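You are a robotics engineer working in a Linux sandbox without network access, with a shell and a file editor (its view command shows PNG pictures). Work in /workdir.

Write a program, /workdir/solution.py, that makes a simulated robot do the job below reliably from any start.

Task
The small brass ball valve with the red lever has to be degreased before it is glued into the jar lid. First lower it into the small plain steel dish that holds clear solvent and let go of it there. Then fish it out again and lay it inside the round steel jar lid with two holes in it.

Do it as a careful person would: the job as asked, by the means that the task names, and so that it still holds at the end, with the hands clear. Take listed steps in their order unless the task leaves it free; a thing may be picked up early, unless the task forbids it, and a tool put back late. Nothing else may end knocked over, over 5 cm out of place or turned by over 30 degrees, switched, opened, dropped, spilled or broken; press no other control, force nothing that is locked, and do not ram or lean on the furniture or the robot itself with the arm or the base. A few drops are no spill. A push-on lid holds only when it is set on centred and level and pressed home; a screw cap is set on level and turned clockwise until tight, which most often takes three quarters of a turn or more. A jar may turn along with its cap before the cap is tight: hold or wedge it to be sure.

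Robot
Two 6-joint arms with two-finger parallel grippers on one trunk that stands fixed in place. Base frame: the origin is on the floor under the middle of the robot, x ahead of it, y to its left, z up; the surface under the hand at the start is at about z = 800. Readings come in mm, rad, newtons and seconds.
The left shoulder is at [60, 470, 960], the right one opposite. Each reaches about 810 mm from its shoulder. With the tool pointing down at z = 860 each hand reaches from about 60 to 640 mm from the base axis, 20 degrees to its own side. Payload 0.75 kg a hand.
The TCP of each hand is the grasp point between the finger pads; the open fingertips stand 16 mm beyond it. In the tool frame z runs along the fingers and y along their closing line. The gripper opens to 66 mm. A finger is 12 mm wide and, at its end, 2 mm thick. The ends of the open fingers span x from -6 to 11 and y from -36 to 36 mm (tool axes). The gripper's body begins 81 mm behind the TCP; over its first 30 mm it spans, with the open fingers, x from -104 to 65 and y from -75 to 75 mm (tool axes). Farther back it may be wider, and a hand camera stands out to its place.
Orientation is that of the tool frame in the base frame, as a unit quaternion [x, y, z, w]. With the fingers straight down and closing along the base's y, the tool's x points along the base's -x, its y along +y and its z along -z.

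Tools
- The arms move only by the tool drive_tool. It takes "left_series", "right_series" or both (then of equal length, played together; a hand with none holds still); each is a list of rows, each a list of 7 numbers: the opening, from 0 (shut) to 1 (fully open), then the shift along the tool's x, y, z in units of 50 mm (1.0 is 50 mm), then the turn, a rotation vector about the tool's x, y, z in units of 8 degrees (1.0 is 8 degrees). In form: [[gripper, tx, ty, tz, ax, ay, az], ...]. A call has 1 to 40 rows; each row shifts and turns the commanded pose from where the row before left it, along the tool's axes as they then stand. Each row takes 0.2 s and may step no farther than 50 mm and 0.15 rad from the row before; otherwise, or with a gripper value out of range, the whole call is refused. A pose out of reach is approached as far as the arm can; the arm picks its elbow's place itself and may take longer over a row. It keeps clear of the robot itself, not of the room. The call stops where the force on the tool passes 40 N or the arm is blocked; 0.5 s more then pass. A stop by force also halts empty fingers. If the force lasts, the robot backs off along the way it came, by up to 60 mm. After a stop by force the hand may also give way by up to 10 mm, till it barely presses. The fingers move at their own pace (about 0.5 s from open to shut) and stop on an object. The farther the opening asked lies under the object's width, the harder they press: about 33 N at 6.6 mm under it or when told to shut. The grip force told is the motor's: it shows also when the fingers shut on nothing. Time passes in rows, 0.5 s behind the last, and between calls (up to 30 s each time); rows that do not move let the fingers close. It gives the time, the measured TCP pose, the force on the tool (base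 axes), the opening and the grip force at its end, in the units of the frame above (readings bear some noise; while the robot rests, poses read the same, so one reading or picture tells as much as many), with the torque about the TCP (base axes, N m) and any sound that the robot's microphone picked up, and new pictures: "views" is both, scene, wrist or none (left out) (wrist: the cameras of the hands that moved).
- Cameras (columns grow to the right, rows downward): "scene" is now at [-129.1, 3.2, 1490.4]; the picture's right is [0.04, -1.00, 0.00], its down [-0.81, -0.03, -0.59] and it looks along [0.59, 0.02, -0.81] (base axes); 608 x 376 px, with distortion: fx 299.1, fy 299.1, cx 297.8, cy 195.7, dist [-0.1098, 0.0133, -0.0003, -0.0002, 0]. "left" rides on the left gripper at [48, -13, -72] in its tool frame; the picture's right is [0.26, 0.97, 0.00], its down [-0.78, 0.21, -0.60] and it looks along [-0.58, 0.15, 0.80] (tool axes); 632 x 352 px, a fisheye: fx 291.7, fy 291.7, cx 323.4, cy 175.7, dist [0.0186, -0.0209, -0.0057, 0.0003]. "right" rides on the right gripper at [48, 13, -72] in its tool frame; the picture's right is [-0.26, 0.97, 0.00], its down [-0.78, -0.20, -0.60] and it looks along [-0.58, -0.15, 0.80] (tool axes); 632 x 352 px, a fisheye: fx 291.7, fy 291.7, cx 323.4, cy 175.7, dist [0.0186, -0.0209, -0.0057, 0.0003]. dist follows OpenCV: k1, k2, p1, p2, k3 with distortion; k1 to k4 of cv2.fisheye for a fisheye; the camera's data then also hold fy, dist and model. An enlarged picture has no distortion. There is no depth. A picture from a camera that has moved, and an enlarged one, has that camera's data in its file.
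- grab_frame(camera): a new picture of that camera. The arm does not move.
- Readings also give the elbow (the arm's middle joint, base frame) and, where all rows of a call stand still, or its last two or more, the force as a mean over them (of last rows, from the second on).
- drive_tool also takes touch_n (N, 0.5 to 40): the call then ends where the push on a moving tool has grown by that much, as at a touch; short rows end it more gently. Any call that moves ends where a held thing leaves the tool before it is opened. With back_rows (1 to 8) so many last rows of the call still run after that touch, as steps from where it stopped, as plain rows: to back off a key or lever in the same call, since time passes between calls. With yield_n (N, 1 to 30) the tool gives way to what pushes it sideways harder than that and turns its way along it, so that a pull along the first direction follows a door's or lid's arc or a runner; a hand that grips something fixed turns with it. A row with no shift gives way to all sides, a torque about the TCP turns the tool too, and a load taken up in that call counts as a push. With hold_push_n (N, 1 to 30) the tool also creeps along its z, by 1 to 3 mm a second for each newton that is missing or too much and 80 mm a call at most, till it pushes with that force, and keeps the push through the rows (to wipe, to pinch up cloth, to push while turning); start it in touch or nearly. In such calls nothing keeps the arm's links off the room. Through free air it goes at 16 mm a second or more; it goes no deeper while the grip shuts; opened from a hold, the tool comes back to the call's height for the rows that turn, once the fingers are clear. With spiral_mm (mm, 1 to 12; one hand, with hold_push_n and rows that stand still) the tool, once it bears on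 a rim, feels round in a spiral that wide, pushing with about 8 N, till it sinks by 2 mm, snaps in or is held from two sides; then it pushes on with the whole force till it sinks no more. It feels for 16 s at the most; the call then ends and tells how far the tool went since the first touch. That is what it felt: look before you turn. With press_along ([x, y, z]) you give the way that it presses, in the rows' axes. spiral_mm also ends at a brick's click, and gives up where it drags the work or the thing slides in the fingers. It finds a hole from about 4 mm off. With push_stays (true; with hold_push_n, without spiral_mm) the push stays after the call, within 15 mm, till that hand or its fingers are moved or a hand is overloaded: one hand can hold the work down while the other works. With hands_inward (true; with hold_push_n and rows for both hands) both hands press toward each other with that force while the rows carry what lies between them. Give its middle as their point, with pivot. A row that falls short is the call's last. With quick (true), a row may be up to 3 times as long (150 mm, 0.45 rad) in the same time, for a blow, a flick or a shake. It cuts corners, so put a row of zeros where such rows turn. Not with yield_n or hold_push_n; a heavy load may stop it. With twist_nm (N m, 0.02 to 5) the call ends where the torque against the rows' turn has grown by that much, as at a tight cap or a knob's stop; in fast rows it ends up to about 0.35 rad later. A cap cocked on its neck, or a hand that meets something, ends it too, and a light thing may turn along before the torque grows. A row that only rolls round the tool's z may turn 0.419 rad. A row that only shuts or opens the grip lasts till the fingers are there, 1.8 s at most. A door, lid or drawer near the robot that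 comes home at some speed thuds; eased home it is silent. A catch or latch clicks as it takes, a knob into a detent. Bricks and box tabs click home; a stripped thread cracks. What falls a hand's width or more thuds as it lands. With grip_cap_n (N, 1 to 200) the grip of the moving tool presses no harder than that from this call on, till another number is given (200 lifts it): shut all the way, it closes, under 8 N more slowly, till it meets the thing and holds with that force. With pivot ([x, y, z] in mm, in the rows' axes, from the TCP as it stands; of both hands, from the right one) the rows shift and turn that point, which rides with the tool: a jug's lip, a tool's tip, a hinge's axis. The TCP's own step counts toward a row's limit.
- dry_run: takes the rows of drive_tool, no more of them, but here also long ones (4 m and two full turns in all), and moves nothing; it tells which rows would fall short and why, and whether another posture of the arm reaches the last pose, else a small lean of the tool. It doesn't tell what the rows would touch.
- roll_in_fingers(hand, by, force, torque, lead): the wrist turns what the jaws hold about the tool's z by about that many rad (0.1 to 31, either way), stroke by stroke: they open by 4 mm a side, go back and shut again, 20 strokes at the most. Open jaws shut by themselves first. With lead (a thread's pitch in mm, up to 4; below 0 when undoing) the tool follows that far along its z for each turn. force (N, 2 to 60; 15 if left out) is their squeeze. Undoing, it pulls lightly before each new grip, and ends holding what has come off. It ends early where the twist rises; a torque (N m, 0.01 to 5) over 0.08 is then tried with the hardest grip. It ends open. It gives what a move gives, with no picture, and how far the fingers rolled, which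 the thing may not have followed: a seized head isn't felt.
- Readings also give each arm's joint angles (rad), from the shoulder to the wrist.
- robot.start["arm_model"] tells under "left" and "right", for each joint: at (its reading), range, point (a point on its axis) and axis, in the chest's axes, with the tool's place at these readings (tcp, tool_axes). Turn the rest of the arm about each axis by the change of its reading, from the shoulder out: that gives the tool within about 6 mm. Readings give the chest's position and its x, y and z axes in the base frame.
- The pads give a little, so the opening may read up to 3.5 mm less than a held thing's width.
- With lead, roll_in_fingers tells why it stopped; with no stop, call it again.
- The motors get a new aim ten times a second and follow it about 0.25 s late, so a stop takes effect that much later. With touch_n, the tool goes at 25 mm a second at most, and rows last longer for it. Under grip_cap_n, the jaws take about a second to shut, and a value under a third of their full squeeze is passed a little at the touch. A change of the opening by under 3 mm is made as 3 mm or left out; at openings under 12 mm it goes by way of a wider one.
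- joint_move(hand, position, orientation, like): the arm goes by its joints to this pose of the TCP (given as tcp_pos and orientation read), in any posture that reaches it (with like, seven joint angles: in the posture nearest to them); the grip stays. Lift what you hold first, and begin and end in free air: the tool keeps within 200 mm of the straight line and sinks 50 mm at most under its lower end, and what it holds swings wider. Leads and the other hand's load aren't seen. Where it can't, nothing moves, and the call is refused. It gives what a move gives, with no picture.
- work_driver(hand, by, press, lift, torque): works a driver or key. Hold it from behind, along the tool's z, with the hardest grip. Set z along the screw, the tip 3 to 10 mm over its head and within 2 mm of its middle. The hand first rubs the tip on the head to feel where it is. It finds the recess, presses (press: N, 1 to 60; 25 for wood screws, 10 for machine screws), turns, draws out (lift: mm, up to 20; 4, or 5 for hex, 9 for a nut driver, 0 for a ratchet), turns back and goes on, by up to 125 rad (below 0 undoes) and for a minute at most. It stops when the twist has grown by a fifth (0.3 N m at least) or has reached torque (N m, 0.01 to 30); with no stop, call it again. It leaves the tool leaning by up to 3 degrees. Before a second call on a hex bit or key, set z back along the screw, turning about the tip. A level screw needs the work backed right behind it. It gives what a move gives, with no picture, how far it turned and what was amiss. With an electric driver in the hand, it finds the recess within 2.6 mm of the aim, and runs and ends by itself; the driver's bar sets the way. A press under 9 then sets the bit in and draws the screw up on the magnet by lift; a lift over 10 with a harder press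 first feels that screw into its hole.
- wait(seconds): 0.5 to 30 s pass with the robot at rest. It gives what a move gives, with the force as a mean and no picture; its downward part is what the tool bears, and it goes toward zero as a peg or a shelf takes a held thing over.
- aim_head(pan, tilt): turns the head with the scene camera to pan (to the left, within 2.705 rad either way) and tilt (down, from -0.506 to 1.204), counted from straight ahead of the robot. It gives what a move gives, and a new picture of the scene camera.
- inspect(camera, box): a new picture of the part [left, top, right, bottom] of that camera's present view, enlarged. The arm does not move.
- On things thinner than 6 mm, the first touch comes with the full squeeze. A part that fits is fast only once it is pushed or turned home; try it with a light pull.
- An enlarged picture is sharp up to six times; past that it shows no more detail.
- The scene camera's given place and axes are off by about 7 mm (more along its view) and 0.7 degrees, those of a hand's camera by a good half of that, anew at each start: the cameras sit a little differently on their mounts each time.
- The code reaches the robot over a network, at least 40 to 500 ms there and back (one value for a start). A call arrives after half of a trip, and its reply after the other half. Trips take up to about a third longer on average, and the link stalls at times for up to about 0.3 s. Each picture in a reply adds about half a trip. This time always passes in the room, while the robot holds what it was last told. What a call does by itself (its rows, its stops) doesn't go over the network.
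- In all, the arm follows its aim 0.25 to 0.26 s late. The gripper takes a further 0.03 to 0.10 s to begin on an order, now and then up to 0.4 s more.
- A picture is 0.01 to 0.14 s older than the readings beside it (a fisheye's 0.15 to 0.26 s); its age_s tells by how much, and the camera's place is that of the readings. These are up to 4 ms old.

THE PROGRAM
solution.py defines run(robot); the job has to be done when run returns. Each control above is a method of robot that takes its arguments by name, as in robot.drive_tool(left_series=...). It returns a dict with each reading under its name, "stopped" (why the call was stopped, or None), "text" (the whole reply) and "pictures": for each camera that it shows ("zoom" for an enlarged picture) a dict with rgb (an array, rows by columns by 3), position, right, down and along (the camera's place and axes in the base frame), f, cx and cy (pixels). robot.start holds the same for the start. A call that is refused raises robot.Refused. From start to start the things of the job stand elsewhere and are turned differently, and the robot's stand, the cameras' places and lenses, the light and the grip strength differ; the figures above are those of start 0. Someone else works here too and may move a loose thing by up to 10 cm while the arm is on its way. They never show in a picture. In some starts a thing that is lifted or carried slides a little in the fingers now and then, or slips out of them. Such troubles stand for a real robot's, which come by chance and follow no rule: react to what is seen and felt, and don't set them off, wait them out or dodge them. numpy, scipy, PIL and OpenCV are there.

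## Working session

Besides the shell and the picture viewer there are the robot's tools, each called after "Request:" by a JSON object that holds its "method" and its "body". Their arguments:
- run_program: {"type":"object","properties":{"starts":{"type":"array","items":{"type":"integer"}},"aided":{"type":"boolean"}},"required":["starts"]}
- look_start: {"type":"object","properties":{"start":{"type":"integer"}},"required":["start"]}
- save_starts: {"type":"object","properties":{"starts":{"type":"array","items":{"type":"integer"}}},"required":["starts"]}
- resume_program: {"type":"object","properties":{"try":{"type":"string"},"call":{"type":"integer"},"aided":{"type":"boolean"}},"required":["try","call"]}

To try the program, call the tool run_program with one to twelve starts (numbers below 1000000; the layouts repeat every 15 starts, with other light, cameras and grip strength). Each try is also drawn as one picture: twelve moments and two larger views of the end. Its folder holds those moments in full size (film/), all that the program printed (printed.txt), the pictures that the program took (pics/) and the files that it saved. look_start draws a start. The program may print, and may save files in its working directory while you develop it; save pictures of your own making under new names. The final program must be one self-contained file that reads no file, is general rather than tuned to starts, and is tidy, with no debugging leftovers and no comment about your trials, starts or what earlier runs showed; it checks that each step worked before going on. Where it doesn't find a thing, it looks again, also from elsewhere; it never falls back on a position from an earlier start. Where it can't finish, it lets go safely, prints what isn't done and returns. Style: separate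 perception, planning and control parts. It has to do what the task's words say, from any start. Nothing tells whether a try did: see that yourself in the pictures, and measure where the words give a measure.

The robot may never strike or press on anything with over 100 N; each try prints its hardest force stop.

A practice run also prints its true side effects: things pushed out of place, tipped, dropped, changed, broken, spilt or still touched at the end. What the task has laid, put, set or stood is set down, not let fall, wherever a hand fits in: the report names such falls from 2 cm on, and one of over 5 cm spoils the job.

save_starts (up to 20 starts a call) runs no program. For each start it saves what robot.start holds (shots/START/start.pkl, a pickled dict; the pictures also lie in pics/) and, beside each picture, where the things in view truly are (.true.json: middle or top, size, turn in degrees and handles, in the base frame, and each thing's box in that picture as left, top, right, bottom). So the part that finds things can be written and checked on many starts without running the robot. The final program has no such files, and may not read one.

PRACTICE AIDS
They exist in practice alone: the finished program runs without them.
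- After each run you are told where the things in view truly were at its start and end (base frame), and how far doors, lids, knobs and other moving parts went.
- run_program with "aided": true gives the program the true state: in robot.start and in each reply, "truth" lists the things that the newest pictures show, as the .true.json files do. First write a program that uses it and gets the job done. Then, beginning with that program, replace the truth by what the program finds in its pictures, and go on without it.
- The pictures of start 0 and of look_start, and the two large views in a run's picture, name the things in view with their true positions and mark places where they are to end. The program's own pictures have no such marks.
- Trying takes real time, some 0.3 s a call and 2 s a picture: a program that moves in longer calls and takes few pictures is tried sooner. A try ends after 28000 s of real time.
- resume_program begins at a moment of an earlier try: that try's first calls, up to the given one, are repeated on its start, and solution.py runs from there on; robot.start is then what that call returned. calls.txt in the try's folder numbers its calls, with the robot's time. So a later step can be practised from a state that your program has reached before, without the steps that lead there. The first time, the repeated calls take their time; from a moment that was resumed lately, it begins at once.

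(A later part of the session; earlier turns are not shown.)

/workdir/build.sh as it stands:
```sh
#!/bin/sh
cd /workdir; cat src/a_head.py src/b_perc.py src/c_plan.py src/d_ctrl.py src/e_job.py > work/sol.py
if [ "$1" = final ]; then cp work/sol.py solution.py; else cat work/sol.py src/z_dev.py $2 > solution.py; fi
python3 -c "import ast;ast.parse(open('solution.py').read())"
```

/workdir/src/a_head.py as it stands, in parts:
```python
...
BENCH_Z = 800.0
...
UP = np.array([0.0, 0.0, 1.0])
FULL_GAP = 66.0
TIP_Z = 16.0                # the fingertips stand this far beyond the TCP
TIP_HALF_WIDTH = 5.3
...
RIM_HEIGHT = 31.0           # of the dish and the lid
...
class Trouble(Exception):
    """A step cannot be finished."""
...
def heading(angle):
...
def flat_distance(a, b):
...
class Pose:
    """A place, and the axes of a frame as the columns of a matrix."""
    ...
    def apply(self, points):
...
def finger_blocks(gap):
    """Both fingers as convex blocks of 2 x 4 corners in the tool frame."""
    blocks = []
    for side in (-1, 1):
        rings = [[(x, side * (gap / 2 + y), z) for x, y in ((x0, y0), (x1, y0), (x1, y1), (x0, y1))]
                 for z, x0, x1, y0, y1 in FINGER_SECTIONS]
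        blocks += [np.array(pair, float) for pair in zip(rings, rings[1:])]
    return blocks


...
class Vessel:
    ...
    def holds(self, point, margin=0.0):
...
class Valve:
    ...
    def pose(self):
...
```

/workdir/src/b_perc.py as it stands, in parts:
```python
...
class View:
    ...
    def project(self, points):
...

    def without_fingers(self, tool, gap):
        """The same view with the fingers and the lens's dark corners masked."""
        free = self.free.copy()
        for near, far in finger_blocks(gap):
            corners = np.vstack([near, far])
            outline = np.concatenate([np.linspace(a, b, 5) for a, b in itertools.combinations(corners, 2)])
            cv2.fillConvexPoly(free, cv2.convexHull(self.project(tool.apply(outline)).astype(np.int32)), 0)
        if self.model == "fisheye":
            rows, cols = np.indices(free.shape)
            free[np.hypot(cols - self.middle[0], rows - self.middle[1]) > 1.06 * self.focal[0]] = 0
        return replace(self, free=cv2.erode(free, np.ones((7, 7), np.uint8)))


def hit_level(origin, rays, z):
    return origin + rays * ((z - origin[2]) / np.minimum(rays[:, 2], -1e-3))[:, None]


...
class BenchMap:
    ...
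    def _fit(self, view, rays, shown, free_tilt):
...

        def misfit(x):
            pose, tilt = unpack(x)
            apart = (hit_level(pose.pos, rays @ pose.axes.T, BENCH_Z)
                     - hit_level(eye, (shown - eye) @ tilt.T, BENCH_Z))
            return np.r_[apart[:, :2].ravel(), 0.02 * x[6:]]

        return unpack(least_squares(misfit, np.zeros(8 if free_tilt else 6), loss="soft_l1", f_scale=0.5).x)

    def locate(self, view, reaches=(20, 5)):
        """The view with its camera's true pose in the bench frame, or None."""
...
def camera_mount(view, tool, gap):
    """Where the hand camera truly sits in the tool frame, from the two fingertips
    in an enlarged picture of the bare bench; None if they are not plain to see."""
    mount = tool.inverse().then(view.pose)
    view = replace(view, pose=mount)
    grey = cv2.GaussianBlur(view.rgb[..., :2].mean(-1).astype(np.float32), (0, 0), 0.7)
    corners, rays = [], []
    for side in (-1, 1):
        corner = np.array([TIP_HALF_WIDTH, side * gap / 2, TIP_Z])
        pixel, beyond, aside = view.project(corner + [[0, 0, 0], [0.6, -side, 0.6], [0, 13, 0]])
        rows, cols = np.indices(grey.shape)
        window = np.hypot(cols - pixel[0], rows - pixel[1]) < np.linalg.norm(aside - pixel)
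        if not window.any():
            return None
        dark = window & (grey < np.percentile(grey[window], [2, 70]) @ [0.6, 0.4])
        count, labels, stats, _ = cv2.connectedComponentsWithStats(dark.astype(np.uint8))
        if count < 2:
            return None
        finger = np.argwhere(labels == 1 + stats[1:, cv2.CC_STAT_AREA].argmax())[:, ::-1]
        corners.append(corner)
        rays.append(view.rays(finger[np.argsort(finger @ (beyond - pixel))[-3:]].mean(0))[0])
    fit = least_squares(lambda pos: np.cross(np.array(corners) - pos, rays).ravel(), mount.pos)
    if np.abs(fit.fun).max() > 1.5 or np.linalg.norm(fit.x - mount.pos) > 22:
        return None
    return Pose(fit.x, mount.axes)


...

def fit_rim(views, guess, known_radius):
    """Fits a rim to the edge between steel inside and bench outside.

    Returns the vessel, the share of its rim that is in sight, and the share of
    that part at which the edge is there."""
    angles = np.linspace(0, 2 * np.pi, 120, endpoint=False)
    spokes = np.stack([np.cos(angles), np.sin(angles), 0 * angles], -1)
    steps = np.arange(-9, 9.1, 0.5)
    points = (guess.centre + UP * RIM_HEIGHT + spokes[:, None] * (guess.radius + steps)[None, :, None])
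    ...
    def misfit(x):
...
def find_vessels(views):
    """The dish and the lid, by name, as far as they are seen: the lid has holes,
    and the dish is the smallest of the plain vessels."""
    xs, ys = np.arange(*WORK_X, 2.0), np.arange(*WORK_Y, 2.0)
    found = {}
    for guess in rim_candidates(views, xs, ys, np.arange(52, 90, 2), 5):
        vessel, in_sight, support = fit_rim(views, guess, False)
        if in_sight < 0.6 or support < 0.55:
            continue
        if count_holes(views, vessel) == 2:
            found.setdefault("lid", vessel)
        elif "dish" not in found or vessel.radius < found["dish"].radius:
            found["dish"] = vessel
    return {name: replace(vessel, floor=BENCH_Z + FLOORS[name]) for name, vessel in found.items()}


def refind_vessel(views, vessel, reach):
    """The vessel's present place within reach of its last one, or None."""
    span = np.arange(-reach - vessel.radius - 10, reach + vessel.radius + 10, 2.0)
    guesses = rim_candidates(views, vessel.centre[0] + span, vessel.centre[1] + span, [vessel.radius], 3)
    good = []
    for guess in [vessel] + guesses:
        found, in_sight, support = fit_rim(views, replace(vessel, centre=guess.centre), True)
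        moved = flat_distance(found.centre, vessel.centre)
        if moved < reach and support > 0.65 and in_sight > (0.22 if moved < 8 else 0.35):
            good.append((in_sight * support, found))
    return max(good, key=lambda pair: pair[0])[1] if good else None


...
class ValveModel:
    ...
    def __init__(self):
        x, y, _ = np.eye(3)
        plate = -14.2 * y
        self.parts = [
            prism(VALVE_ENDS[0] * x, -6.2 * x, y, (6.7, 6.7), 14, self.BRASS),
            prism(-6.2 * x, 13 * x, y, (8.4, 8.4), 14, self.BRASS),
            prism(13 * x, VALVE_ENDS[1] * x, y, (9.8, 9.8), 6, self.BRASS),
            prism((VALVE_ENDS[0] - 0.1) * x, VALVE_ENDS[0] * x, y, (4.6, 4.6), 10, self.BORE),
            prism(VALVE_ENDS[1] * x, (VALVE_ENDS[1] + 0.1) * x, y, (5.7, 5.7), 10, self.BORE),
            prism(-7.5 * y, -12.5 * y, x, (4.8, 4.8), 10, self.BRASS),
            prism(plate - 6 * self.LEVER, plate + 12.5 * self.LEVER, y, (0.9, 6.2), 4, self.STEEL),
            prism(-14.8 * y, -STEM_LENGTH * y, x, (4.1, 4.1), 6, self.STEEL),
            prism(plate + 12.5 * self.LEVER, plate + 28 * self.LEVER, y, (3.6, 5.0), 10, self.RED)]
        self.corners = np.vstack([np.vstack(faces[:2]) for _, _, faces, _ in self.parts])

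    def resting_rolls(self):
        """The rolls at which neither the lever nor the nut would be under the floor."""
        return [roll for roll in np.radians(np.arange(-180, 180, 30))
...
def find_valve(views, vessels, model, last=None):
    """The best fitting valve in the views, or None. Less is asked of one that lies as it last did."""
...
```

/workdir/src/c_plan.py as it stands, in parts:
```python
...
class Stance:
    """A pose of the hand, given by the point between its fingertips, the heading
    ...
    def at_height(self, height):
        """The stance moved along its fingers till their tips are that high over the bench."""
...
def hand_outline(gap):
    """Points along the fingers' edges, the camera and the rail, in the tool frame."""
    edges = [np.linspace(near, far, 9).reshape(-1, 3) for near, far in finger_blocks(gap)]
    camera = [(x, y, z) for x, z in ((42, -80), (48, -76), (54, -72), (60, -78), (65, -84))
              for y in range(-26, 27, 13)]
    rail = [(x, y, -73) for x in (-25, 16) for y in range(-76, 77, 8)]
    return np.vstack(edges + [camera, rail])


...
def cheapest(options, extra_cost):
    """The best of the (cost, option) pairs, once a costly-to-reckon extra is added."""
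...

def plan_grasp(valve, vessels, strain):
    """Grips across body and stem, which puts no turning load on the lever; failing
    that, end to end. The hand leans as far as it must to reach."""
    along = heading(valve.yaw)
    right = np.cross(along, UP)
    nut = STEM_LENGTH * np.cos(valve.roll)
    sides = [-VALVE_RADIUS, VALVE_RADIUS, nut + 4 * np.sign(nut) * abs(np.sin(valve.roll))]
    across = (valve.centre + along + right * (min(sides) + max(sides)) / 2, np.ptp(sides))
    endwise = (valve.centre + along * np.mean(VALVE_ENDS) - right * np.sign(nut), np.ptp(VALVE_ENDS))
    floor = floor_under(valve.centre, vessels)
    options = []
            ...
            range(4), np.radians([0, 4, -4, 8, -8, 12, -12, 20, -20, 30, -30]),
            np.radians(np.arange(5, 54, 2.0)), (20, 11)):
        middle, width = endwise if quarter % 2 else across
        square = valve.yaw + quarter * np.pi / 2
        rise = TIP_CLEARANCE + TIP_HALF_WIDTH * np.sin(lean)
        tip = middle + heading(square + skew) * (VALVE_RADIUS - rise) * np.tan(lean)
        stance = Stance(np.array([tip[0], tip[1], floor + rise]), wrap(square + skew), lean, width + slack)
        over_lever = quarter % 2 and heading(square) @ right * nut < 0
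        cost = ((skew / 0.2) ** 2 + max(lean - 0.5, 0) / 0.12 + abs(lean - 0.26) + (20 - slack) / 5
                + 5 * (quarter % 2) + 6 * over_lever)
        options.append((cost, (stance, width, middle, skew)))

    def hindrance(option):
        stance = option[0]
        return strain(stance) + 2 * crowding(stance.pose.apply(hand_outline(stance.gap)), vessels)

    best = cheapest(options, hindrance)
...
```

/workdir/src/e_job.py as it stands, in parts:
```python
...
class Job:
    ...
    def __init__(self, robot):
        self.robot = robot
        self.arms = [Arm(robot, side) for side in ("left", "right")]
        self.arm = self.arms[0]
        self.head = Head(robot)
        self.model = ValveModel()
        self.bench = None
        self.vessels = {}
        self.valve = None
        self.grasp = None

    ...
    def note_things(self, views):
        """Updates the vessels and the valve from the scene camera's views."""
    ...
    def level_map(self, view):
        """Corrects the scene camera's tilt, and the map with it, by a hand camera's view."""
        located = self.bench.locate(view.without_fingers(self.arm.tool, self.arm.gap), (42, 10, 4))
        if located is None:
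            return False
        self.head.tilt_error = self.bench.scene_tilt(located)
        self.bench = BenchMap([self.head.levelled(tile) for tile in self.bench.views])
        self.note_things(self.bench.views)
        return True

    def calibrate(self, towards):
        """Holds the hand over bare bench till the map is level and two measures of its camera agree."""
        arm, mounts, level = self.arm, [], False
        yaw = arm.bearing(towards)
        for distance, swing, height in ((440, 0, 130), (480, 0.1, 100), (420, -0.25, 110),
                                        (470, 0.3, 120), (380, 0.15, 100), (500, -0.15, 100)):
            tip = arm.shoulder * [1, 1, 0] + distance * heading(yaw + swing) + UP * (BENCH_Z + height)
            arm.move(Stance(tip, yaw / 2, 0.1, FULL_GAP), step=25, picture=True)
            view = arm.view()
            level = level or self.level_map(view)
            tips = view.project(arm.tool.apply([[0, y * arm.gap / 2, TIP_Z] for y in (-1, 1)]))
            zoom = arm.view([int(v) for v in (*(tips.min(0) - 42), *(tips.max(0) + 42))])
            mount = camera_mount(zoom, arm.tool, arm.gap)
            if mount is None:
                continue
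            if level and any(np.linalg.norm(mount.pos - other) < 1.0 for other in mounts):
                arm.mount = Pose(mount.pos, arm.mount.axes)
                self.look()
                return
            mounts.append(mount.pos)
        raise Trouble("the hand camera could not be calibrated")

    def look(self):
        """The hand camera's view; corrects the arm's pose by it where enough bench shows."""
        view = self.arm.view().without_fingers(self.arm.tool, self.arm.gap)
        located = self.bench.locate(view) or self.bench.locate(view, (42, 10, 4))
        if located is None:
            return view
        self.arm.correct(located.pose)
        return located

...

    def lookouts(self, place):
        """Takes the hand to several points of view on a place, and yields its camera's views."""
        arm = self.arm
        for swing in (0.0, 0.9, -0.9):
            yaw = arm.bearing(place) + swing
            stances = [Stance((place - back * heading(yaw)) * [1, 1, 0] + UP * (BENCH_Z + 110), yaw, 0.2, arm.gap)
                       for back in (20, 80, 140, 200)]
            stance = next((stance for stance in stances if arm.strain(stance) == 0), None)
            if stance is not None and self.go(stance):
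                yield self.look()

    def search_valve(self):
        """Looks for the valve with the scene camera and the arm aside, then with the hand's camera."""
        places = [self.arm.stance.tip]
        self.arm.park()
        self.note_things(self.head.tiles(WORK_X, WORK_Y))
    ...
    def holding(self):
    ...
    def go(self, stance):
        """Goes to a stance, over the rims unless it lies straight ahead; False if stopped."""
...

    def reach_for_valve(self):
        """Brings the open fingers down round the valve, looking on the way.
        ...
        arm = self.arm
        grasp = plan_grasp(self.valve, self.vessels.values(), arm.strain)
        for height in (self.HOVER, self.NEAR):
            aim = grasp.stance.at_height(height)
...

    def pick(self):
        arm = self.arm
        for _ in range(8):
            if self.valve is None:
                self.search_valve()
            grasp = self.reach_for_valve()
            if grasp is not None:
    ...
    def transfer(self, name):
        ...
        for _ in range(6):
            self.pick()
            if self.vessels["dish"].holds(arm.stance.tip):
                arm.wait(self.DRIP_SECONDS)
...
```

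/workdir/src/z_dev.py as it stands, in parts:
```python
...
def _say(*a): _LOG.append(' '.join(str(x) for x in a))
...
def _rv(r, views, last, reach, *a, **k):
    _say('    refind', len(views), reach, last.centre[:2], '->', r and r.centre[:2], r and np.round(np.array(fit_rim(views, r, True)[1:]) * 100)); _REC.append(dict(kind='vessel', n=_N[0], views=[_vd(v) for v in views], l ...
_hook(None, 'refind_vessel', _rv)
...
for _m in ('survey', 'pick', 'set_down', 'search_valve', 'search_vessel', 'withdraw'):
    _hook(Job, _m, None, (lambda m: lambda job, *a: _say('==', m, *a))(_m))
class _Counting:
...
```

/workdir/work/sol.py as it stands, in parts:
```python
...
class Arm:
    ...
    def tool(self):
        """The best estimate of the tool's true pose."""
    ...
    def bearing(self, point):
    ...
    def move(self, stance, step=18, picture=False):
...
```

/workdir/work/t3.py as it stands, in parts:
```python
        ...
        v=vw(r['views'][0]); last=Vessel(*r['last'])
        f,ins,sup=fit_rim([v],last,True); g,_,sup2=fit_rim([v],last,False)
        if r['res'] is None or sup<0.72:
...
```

```bash
cd /workdir; cat > work/ed.py <<'E'
def sub(path, pairs):
    path='/workdir/src/'+path
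    s=open(path).read()
    for a,b in pairs:
        assert s.count(a)==1,(path,a,s.count(a))
        s=s.replace(a,b)
    open(path,'w').write(s)
def between(path,a,b,new):
    path='/workdir/src/'+path
    s=open(path).read(); i=s.index(a); j=s.index(b,i) if b else len(s)
    open(path,'w').write(s[:i]+new+s[j:])
E
python3 - <<'E'
import sys; sys.path.insert(0,'work')
from ed import *
between('b_perc.py','    def without_fingers(','def hit_level','''    def without(self, blocks):
        """The same view with convex blocks, given by their corners, and the lens's dark corners masked."""
        free = self.free.copy()
        for corners in blocks:
            outline = np.concatenate([np.linspace(a, b, 5) for a, b in itertools.combinations(corners, 2)])
            cv2.fillConvexPoly(free, cv2.convexHull(self.project(outline).astype(np.int32)), 0)
        if self.model == "fisheye":
            rows, cols = np.indices(free.shape)
            free[np.hypot(cols - self.middle[0], rows - self.middle[1]) > 1.06 * self.focal[0]] = 0
        return replace(self, free=cv2.erode(free, np.ones((7, 7), np.uint8)))


''')
sub('b_perc.py',[
("corner = np.array([TIP_HALF_WIDTH, side * gap / 2, TIP_Z])","corner = np.array([TIP_HALF_WIDTH, side * (gap / 2 + 0.4), TIP_Z])"),
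("def fit_rim(views, guess, known_radius):","def fit_rim(views, guess):"),
("""    def misfit(x):
        return flat_distance(rim, [*x[:2], 0]) - (guess.radius if known_radius else x[2])

    start = [*guess.centre[:2]] if known_radius else [*guess.centre[:2], guess.radius]
    fit = least_squares(misfit, start, loss="cauchy", f_scale=1.0)
    vessel = replace(guess, centre=np.array([*fit.x[:2], BENCH_Z]),
                     radius=guess.radius if known_radius else fit.x[2])
""","""    fit = least_squares(lambda x: flat_distance(rim, [*x[:2], 0]) - x[2], [*guess.centre[:2], guess.radius],
                        loss="cauchy", f_scale=1.0)
    vessel = replace(guess, centre=np.array([*fit.x[:2], BENCH_Z]), radius=fit.x[2])
"""),
("fit_rim(views, guess, False)","fit_rim(views, guess)"),
("""fit_rim(views, replace(vessel, centre=guess.centre), True)
        moved = flat_distance(found.centre, vessel.centre)
        if moved < reach and support > 0.65 and in_sight > (0.22 if moved < 8 else 0.35):
            good.append((in_sight * support, found))
""","""fit_rim(views, replace(vessel, centre=guess.centre))
        moved = flat_distance(found.centre, vessel.centre)
        least_in_sight, least_support = (0.2, 0.5) if moved < 6 else (0.33, 0.6)
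        if (moved < reach and abs(found.radius - vessel.radius) < 4.5
                and in_sight > least_in_sight and support > least_support):
            good.append((in_sight * support, replace(vessel, centre=found.centre)))
"""),
])
sub('a_head.py',[("""blocks of 2 x 4 corners in the tool frame.""","""blocks of eight corners in the tool frame, tip first."""),
("blocks += [np.array(pair, float) for pair in zip(rings, rings[1:])]","blocks += [np.array(near + far, float) for near, far in zip(rings, rings[1:])]")])
sub('c_plan.py',[("np.linspace(near, far, 9).reshape(-1, 3) for near, far in finger_blocks(gap)","np.linspace(block[:4], block[4:], 9).reshape(-1, 3) for block in finger_blocks(gap)"),
("def plan_grasp(valve, vessels, strain):","""def pointing_at(place, yaw, height, gap, strain):
    \"\"\"The most upright stance at that height whose fingers point at the place, or None.\"\"\"
    stances = [Stance(place, yaw, lean, gap).at_height(height) for lean in np.radians(np.arange(15, 56, 5))]
    return cheapest([(4 * stance.lean, stance) for stance in stances], strain)


def plan_grasp(valve, vessels, strain, best_lean):"""),
("that, end to end. The hand leans as far as it must to reach.","that, end to end. The hand keeps near best_lean, as far as its reach allows."),
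("cost = ((skew / 0.2) ** 2 + max(lean - 0.5, 0) / 0.12 + abs(lean - 0.26) + (20 - slack) / 5","cost = ((skew / 0.2) ** 2 + max(lean - 0.65, 0) / 0.12 + 3 * abs(lean - best_lean) + (20 - slack) / 5"),
])
sub('e_job.py',[
("""        located = self.bench.locate(view.without_fingers(self.arm.tool, self.arm.gap), (42, 10, 4))
""","""        located = self.bench.locate(view, (42, 10, 4))
"""),
("""        self.note_things(self.bench.views)
        return True
""","""        self.vessels = find_vessels(self.bench.views)
        self.valve = find_valve(self.bench.views, self.vessels.values(), self.model)
        return True
"""),
("""        view = self.arm.view().without_fingers(self.arm.tool, self.arm.gap)
        located""","""        view = self.hand_view()
        located"""),
("""    def look(self):""","""    def hand_view(self):
        \"\"\"The hand camera's view, with the fingers and what they hold masked.\"\"\"
        blocks = finger_blocks(self.arm.gap)
        if self.holding():
            blocks.append(self.grasp.held.apply(self.model.box))
        return self.arm.view().without([self.arm.tool.apply(block) for block in blocks])

    def look(self):"""),
("""    def reach_for_valve(self):""","""    def reach_for_valve(self, best_lean):"""),
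("""        arm = self.arm
        grasp = plan_grasp(self.valve, self.vessels.values(), arm.strain)
""","""        arm = self.arm
        grasp = plan_grasp(self.valve, self.vessels.values(), arm.strain, best_lean)
"""),
("""            grasp = plan_grasp(self.valve, self.vessels.values(), arm.strain)
""","""            grasp = plan_grasp(self.valve, self.vessels.values(), arm.strain, best_lean)
"""),
("""    def pick(self):
        arm = self.arm
""","""    def pick(self, target):
        \"\"\"Grips and lifts the valve, leaning as the hand will have to at the target.\"\"\"
        arm = self.arm
        there = pointing_at(target.centre, arm.bearing(target.centre), 0, FULL_GAP, arm.strain)
        if there is None:
            raise Trouble("the place for the valve is out of reach")
"""),
("grasp = self.reach_for_valve()","grasp = self.reach_for_valve(there.lean)"),
("            self.pick()\n","            self.pick(self.vessels[name])\n"),
])
between('e_job.py','    def calibrate(','    def hand_view(','''    def calibrate(self, towards):
        """Holds the hand over bare bench till the map is level and two measures of its camera agree."""
        arm, mounts, level = self.arm, [], False
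        yaw = arm.bearing(towards)
        fingertips = np.array([[0, side * FULL_GAP / 2, TIP_Z] for side in (-1, 1)])
        for swing, (distance, height) in itertools.product((0, -0.2, 0.2, -0.4), ((440, 130), (490, 100))):
            tip = arm.shoulder * [1, 1, 0] + distance * heading(yaw + swing) + UP * (BENCH_Z + height)
            stance = Stance(tip, yaw / 2, 0.1, FULL_GAP)
            eye = stance.pose.apply(arm.mount.pos)
            behind = hit_level(eye, stance.pose.apply(fingertips) - eye, BENCH_Z + RIM_HEIGHT / 2)
            if any(vessel.holds(behind, -30).any() for vessel in self.vessels.values()):
                continue
            arm.move(stance, step=25, picture=True)
            view = self.hand_view()
            level = level or self.level_map(view)
            pixels = view.project(arm.tool.apply(fingertips))
            zoom = arm.view([int(v) for v in (*(pixels.min(0) - 48), *(pixels.max(0) + 48))])
            mount = camera_mount(zoom, arm.tool, arm.gap)
            if mount is None:
                continue
            if level and any(np.linalg.norm(mount.pos - other) < 1.2 for other in mounts):
                arm.mount = mount
                self.look()
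                return
            mounts.append(mount.pos)
        raise Trouble("the hand camera could not be calibrated")

''')
sub('e_job.py',[("arm.mount = mount\n","arm.mount = Pose(mount.pos, arm.mount.axes)\n"),
("self.vessels = find_vessels(self.bench.views)","self.vessels.update(find_vessels(self.bench.views))")])
between('e_job.py','    def lookouts(','    def search_valve(','''    def lookouts(self, place):
        """Takes the hand to several points of view on a place, and yields its camera's views."""
        arm = self.arm
        for swing in (0.0, 0.9, -0.9):
            stance = pointing_at(place, arm.bearing(place) + swing, 95, arm.gap_command, arm.strain)
            if stance is not None and self.go(stance):
                yield self.look()

''')
sub('b_perc.py',[("""in self.parts])

    def resting""","""in self.parts])
        self.box = np.array(list(itertools.product(*zip(self.corners.min(0), self.corners.max(0)))))

    def resting""")])
sub('z_dev.py',[("fit_rim(views, r, True)","fit_rim(views, r)"),("_say('==', m, *a)","_say('==', m, *[x for x in a if isinstance(x, str)])")])
E
./build.sh; sed -i 's/fit_rim(\[v\],last,True); g,_,sup2=fit_rim(\[v\],last,False)/fit_rim([v],last); g,sup2=f,sup/' work/t3.py; python3 -c "import sys; sys.path.insert(0,'work'); import sol"; grep -n "places = \[self.arm" -A8 src/e_job.py
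```

```text
128:        places = [self.arm.stance.tip]
129-        self.arm.park()
130-        self.note_things(self.head.tiles(WORK_X, WORK_Y))
131-        if self.valve is not None:
132-            return
133-        places += [vessel.centre for vessel in self.vessels.values()]
134-        places += [np.array([x, y, BENCH_Z]) for x in (620, 420) for y in (250, 50, -150)]
135-        if not any(self.spot_valve(view) for place in places for view in self.lookouts(place)):
136-            raise Trouble("the valve was not found")
```

Request:
{"method": "run_program", "body": {"starts": [14,15,16,17,18,19,20,21,22,23,24,25]}}

```text
start 14: the program ran to its end; ended at 149 s after 75 calls; force stops 0; side effects: none; picture: runs/012_start14/film.png
truly, at the start (base frame, mm): 
truly, at the end (base frame, mm): brass ball valve middle [299.0, -93.0, 810.0], turned -133.0 degrees; steel solvent dish middle [400.0, 334.0, 816.0], turned 123.0 degrees; steel jar lid middle [298.0, -98.0, 815.0], turned -136.0 degrees; brass lock nut middle [446.0, 610.0, 803.0], turned -50.0 degrees; sandpaper scrap middle [479.0, 578.0, 801.0], its own corners [[437.0, 575.0, 800.0], [471.0, 537.0, 805.0], [520.0, 581.0, 802.0], [485.0, 620.0, 802.0]], 100% lying open; blue shop towel middle [605.0, -411.0, 811.0], its own corners [[544.0, -352.0, 803.0], [540.0, -363.0, 808.0], [524.0, -373.0, 810.0], [544.0, -352.0, 818.0]], 29% lying open; hand brush middle [547.0, -743.0, 818.0], turned -86.0 degrees
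truly, parts that move: red valve lever turns from 90 (shut) to 0 (open) degrees: 24 at the start, 24 to 24.1 on the way, 24.1 at the end
Done: the valve has been in the solvent and lies in the lid.

start 15: the program ran to its end; ended at 153 s after 76 calls; force stops 0; side effects: none; picture: runs/012_start15/film.png
truly, at the start (base frame, mm): 
truly, at the end (base frame, mm): brass ball valve middle [325.0, 10.0, 810.0], turned -96.0 degrees; steel solvent dish middle [462.0, 304.0, 816.0], turned -178.0 degrees; steel jar lid middle [332.0, 4.0, 815.0], turned -90.0 degrees; brass lock nut middle [496.0, 560.0, 803.0], turned -50.0 degrees; sandpaper scrap middle [529.0, 528.0, 801.0], its own corners [[487.0, 525.0, 800.0], [521.0, 487.0, 805.0], [570.0, 531.0, 802.0], [535.0, 570.0, 802.0]], 100% lying open
truly, parts that move: red valve lever turns from 90 (shut) to 0 (open) degrees: 24 at the start, 23.8 to 24 on the way, 23.8 at the end
Done: the valve has been in the solvent and lies in the lid.

start 16: the program ran to its end; ended at 148 s after 74 calls; force stops 0; side effects: none; picture: runs/012_start16/film.png
truly, at the start (base frame, mm): 
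truly, at the end (base frame, mm): 
truly, parts that move: red valve lever turns from 90 (shut) to 0 (open) degrees: 23.9 at the start, 23.8 to 23.9 on the way, 23.8 at the end
Done: the valve has been in the solvent and lies in the lid.

start 17: the program ran to its end; ended at 162 s after 80 calls; force stops 0; side effects: none; picture: runs/012_start17/film.png
truly, at the start (base frame, mm): 
truly, at the end (base frame, mm): 
truly, parts that move: red valve lever turns from 90 (shut) to 0 (open) degrees: 24 at the start, 24 to 24 on the way, 24 at the end
Done: the valve has been in the solvent and lies in the lid.

start 18: the program ran to its end; ended at 146 s after 74 calls; force stops 0; side effects: none; picture: runs/012_start18/film.png
truly, at the start (base frame, mm): 
truly, at the end (base frame, mm): 
truly, parts that move: red valve lever turns from 90 (shut) to 0 (open) degrees: 24 at the start, 24 to 24 on the way, 24 at the end
Done: the valve has been in the solvent and lies in the lid.

start 19: the program ran to its end; ended at 153 s after 78 calls; force stops 0; side effects: none; picture: runs/012_start19/film.png
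truly, at the start (base frame, mm): 
truly, at the end (base frame, mm): brass ball valve middle [338.0, -126.0, 810.0], turned -139.0 degrees; steel solvent dish middle [400.0, 224.0, 816.0], turned 90.0 degrees; steel jar lid middle [343.0, -130.0, 815.0], turned 14.0 degrees; sandpaper scrap middle [479.0, 528.0, 801.0], its own corners [[437.0, 525.0, 800.0], [471.0, 487.0, 805.0], [520.0, 531.0, 802.0], [485.0, 570.0, 802.0]], 100% lying open; blue shop towel middle [605.0, -461.0, 811.0], its own corners [[544.0, -402.0, 803.0], [540.0, -413.0, 808.0], [524.0, -423.0, 810.0], [544.0, -402.0, 818.0]], 29% lying open
truly, parts that move: red valve lever turns from 90 (shut) to 0 (open) degrees: 24 at the start, 24 to 24 on the way, 24 at the end
Done: the valve has been in the solvent and lies in the lid.

start 20: the program ran to its end; ended at 175 s after 82 calls; force stops 0; side effects: none; picture: runs/012_start20/film.png
truly, at the start (base frame, mm): 
truly, at the end (base frame, mm): 
truly, parts that move: red valve lever turns from 90 (shut) to 0 (open) degrees: 24 at the start, 24 to 24.1 on the way, 24.1 at the end
Done: the valve has been in the solvent and lies in the lid.

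start 21: the program ran to its end; ended at 20 s after 48 calls; force stops 0; side effects: none; picture: runs/012_start21/film.png
truly, at the start (base frame, mm): 
truly, at the end (base frame, mm): 
Not done: find the valve, the dish and the lid; lower the valve into the solvent; lay it in the lid (the dish and the lid were not both found).

start 22: the program ran to its end; ended at 139 s after 76 calls; force stops 0; side effects: none; picture: runs/012_start22/film.png
truly, at the start (base frame, mm): 
truly, at the end (base frame, mm): brass ball valve middle [333.0, -184.0, 810.0], turned -160.0 degrees; steel solvent dish middle [330.0, 141.0, 816.0], turned -85.0 degrees; steel jar lid middle [332.0, -190.0, 815.0], turned -3.0 degrees; brass lock nut middle [446.0, 510.0, 803.0], turned -50.0 degrees; sandpaper scrap middle [479.0, 478.0, 801.0], its own corners [[437.0, 475.0, 800.0], [471.0, 437.0, 805.0], [520.0, 481.0, 802.0], [485.0, 520.0, 802.0]], 100% lying open; blue shop towel middle [605.0, -511.0, 811.0], its own corners [[544.0, -452.0, 803.0], [540.0, -463.0, 808.0], [524.0, -473.0, 810.0], [544.0, -452.0, 818.0]], 29% lying open; red valve lever middle [325.0, -200.0, 813.0], turned to 23.8 degrees (shut 90.0, open 0.0)
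truly, parts that move: red valve lever turns from 90 (shut) to 0 (open) degrees: 23.9 at the start, 23.8 to 23.9 on the way, 23.8 at the end
Done: the valve has been in the solvent and lies in the lid.

start 23: the program ran to its end; ended at 152 s after 77 calls; force stops 0; side effects: none; picture: runs/012_start23/film.png
truly, at the start (base frame, mm): brass ball valve middle [627.0, 171.0, 808.0], turned -90.0 degrees; steel solvent dish middle [431.0, 234.0, 816.0], turned 121.0 degrees; steel jar lid middle [312.0, -102.0, 815.0], turned -3.0 degrees; green toothpick middle [510.0, 33.0, 801.0], turned 31.0 degrees; blue toothpick middle [510.0, 49.0, 801.0], turned 14.0 degrees; paper plate middle [595.0, -115.0, 810.0], turned -90.0 degrees; red valve lever middle [639.0, 158.0, 813.0], turned to 24.0 degrees (shut 90.0, open 0.0); wooden mixing stick middle [650.0, -275.0, 801.0], turned 3.0 degrees; resin tip cap middle [785.0, -75.0, 939.0], turned -105.0 degrees; resin nozzle middle [785.0, -75.0, 925.0], turned -105.0 degrees
truly, at the end (base frame, mm): 
truly, parts that move: red valve lever turns from 90 (shut) to 0 (open) degrees: 24 at the start, 24 to 24 on the way, 24 at the end
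Done: the valve has been in the solvent and lies in the lid.

start 24: the program ran to its end; ended at 139 s after 76 calls; force stops 0; side effects: none; picture: runs/012_start24/film.png
truly, at the start (base frame, mm): 
truly, at the end (base frame, mm): 
Done: the valve has been in the solvent and lies in the lid.

start 25: the program ran to its end; ended at 136 s after 74 calls; force stops 0; side effects: none; picture: runs/012_start25/film.png
truly, at the start (base frame, mm): 
truly, at the end (base frame, mm): 
truly, parts that move: red valve lever turns from 90 (shut) to 0 (open) degrees: 24 at the start, 24 to 24 on the way, 24 at the end
Done: the valve has been in the solvent and lies in the lid.
```

```bash
cd /workdir; python3 work/summ.py runs/012_* 2>&1 | cut -c1-220; cat runs/012_start21/dev.txt | cut -c1-200;  sed -n '/set_down lid/,$p' runs/012_start22/dev.txt | cut -c1-170
```

```text
012_start14 | survey pick >dish pick >lid Svalve withdraw | mountNone 0 of 2 minscore 0.5 Vnone 0 Rnone 0 locfail 1 Fmax 32 stops 0 moved None ('0', '25') (('-2', '25'), ('-38', '15'))
012_start15 | survey pick >dish pick >lid Svalve withdraw | mountNone 0 of 2 minscore 0.49 Vnone 0 Rnone 0 locfail 0 Fmax 29 stops 0 moved None ('-12', '49') (('-8', '39'), ('-7', '15'))
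012_start16 | survey pick >dish pick >lid Svalve withdraw | mountNone 0 of 2 minscore 0.58 Vnone 0 Rnone 0 locfail 0 Fmax 30 stops 0 moved None ('-11', '41') (('-8', '37'), ('-49', '33'))
012_start17 | survey pick >dish pick >lid Svalve withdraw | mountNone 0 of 2 minscore 0.62 Vnone 0 Rnone 0 locfail 1 Fmax 33 stops 0 moved None ('0', '27') (('0', '25'), ('0', '15'))
012_start18 | survey pick >dish pick >lid Svalve withdraw | mountNone 0 of 2 minscore 0.55 Vnone 0 Rnone 0 locfail 1 Fmax 32 stops 0 moved None ('0', '31') (('0', '33'), ('-4', '15'))
012_start19 | survey pick >dish pick >lid Svalve withdraw | mountNone 1 of 3 minscore 0.59 Vnone 0 Rnone 0 locfail 0 Fmax 36 stops 0 moved None ('0', '31') (('-2', '33'), ('-50', '25'))
012_start20 | survey pick >dish pick >lid Svalve withdraw | mountNone 0 of 2 minscore 0.53 Vnone 0 Rnone 0 locfail 0 Fmax 36 stops 0 moved None ('-8', '45') (('-8', '37'), ('0', '15'))
012_start21 | survey withdraw | mountNone 0 of 0 minscore 0 Vnone 0 Rnone 0 locfail 0 Fmax 12 stops 0 moved None [] []
012_start22 | survey pick >dish pick >lid Svalve withdraw | mountNone 0 of 2 minscore 0.57 Vnone 0 Rnone 0 locfail 2 Fmax 34 stops 0 moved None ('-8', '45') (('-8', '37'), ('-71', '37'))
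012_start23 | survey pick >dish pick >lid Svalve withdraw | mountNone 0 of 3 minscore 0.59 Vnone 0 Rnone 0 locfail 1 Fmax 36 stops 0 moved None ('0', '23') (('0', '23'), ('-30', '19'))
012_start24 | survey pick >dish pick >lid Svalve withdraw | mountNone 0 of 2 minscore 0.54 Vnone 0 Rnone 0 locfail 1 Fmax 34 stops 0 moved None ('0', '35') (('0', '33'), ('-2', '15'))
012_start25 | survey pick >dish pick >lid Svalve withdraw | mountNone 0 of 2 minscore 0.55 Vnone 0 Rnone 0 locfail 1 Fmax 28 stops 0 moved None ('2', '25') (('0', '25'), ('2', '15'))
== survey
  #1 t=3 l 13 tip [ 300.5  521.1 1079.8] yaw 0 lean -1 gap 65.9 lag [-0.8 -1.5  5.2] F [ 2. -0. -8.] grip 0.0 
  #2 t=7 r 18 tip [ 297.3 -521.7 1081.6] yaw -0 lean -0 gap 65.9 lag [2.7 1.9 3.4] F [-8.  3. -9.] grip 0.1 
    vessels {'dish': (array([432.6, 131.5]), 65.8)}
    vessels {'dish': (array([433.6, 134.3]), 65.9)}
    vessels {'dish': (array([430.7, 128.9]), 65.8)}
== withdraw
== set_down lid
    plan_release [ 328.6 -185.9  806.8] yaw -71 lean 37 gap 42.7
  #52 t=113 l 17 tip [ 311.  -133.7  875.3] yaw -71 lean 37 gap 25.3 lag [ 0.8 -2.8  0.7] F [-10.  22.   0.] grip 32.0 
  #53 t=115 l 6 tip [ 318.6 -151.2  850.5] yaw -71 lean 37 gap 25.3 lag [-1.  -2.4  1.5] F [-10.  23.   0.] grip 32.1 
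    correct [-5.5  3.8 -4. ] [ 1.8 -2.1 -1.6] tip [ 317.  -150.3  844.9] yaw -70 lean 36 gap 25.3
    refind 1 125 [ 331. -187.] -> [ 330.2 -184.5] [42. 98.]
    plan_release [ 327.7 -183.4  806.8] yaw -71 lean 37 gap 42.7
  #54 t=117 l 7 tip [ 323.9 -170.4  819.3] yaw -71 lean 37 gap 25.3 lag [ 0.4 -2.8  1.6] F [-12.  27.   2.] grip 32.4 
    LOCATE FAILED
    LOCATE FAILED
    refind 1 125 [ 330.2 -184.5] -> [ 331.1 -186.8] [42. 72.]
    plan_release [ 328.6 -185.6  806.8] yaw -71 lean 37 gap 42.7
  #55 t=120 l 6 tip [ 330.6 -185.4  808. ] yaw -71 lean 37 gap 25.3 lag [-1.7 -2.2  1.3] F [-14.  31.   1.] grip 32.6 
  #56 t=121 l 2 tip [ 330.7 -185.5  807.8] yaw -71 lean 37 gap 25.3 lag [-1.8 -2.1  0.3] F [-11.  28.   4.] grip 32.7 
  #57 t=122 l 5 tip [ 329.7 -187.   808.2] yaw -71 lean 37 gap 42.6 lag [-0.9 -0.7 -0.1] F [-7. 13.  2.] grip 0.0 
  #58 t=124 l 4 tip [ 330.5 -188.1  811.5] yaw -71 lean 37 gap 42.6 lag [-0.4 -2.5 14.4] F [  9. -21.  -1.] grip 0.1 
  #59 t=125 l 4 tip [ 330.9 -188.8  813.6] yaw -71 lean 37 gap 42.6 lag [ 0.4 -4.3 30. ] F [ 10. -24.  -6.] grip 0.2 
  #60 t=127 l 6 tip [ 321.1 -161.8  850.5] yaw -71 lean 37 gap 42.6 lag [ 1.1 -2.9 27.6] F [ 12. -28.  -4.] grip 0.0 
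    correct [-5.1  3.5 -4.4] [ 2.  -2.2 -1.4] tip [ 321.6 -162.1  850. ] yaw -71 lean 37 gap 42.6
    refind 1 125 [ 331.1 -186.8] -> [ 330.6 -187.8] [55. 89.]
    find_valve 1 [ 332.8 -179.7  810. ] yaw -69 roll 15 score 0.61
== search_valve
  #62 t=130 l 4 tip [ 323.3 -163.5  862.4] yaw -71 lean 38 gap 42.6 lag [ 0.  -3.  32.4] F [ 1. -2. -8.] grip 0.0 
  #63 t=132 l 5 tip [ 314.9 -144.1  897.3] yaw -71 lean 38 gap 42.6 lag [ 0.8  1.5 25.3] F [ 11. -26.  -2.] grip 0.0 
  #64 t=137 l 26 tip [ 297.9  520.3 1084.8] yaw -0 lean 0 gap 42.6 lag [ 2.1 -0.6  0.2] F [-9. -4. -8.] grip 0.1 
    refind 12 125 [332.4 150.1] -> [327.7 150.2] [100. 100.]
    refind 12 125 [ 330.6 -187.8] -> [ 330.3 -187.5] [100.  88.]
    find_valve 12 [ 332.7 -179.4  810. ] yaw -71 roll 12 score 0.64
== withdraw
```

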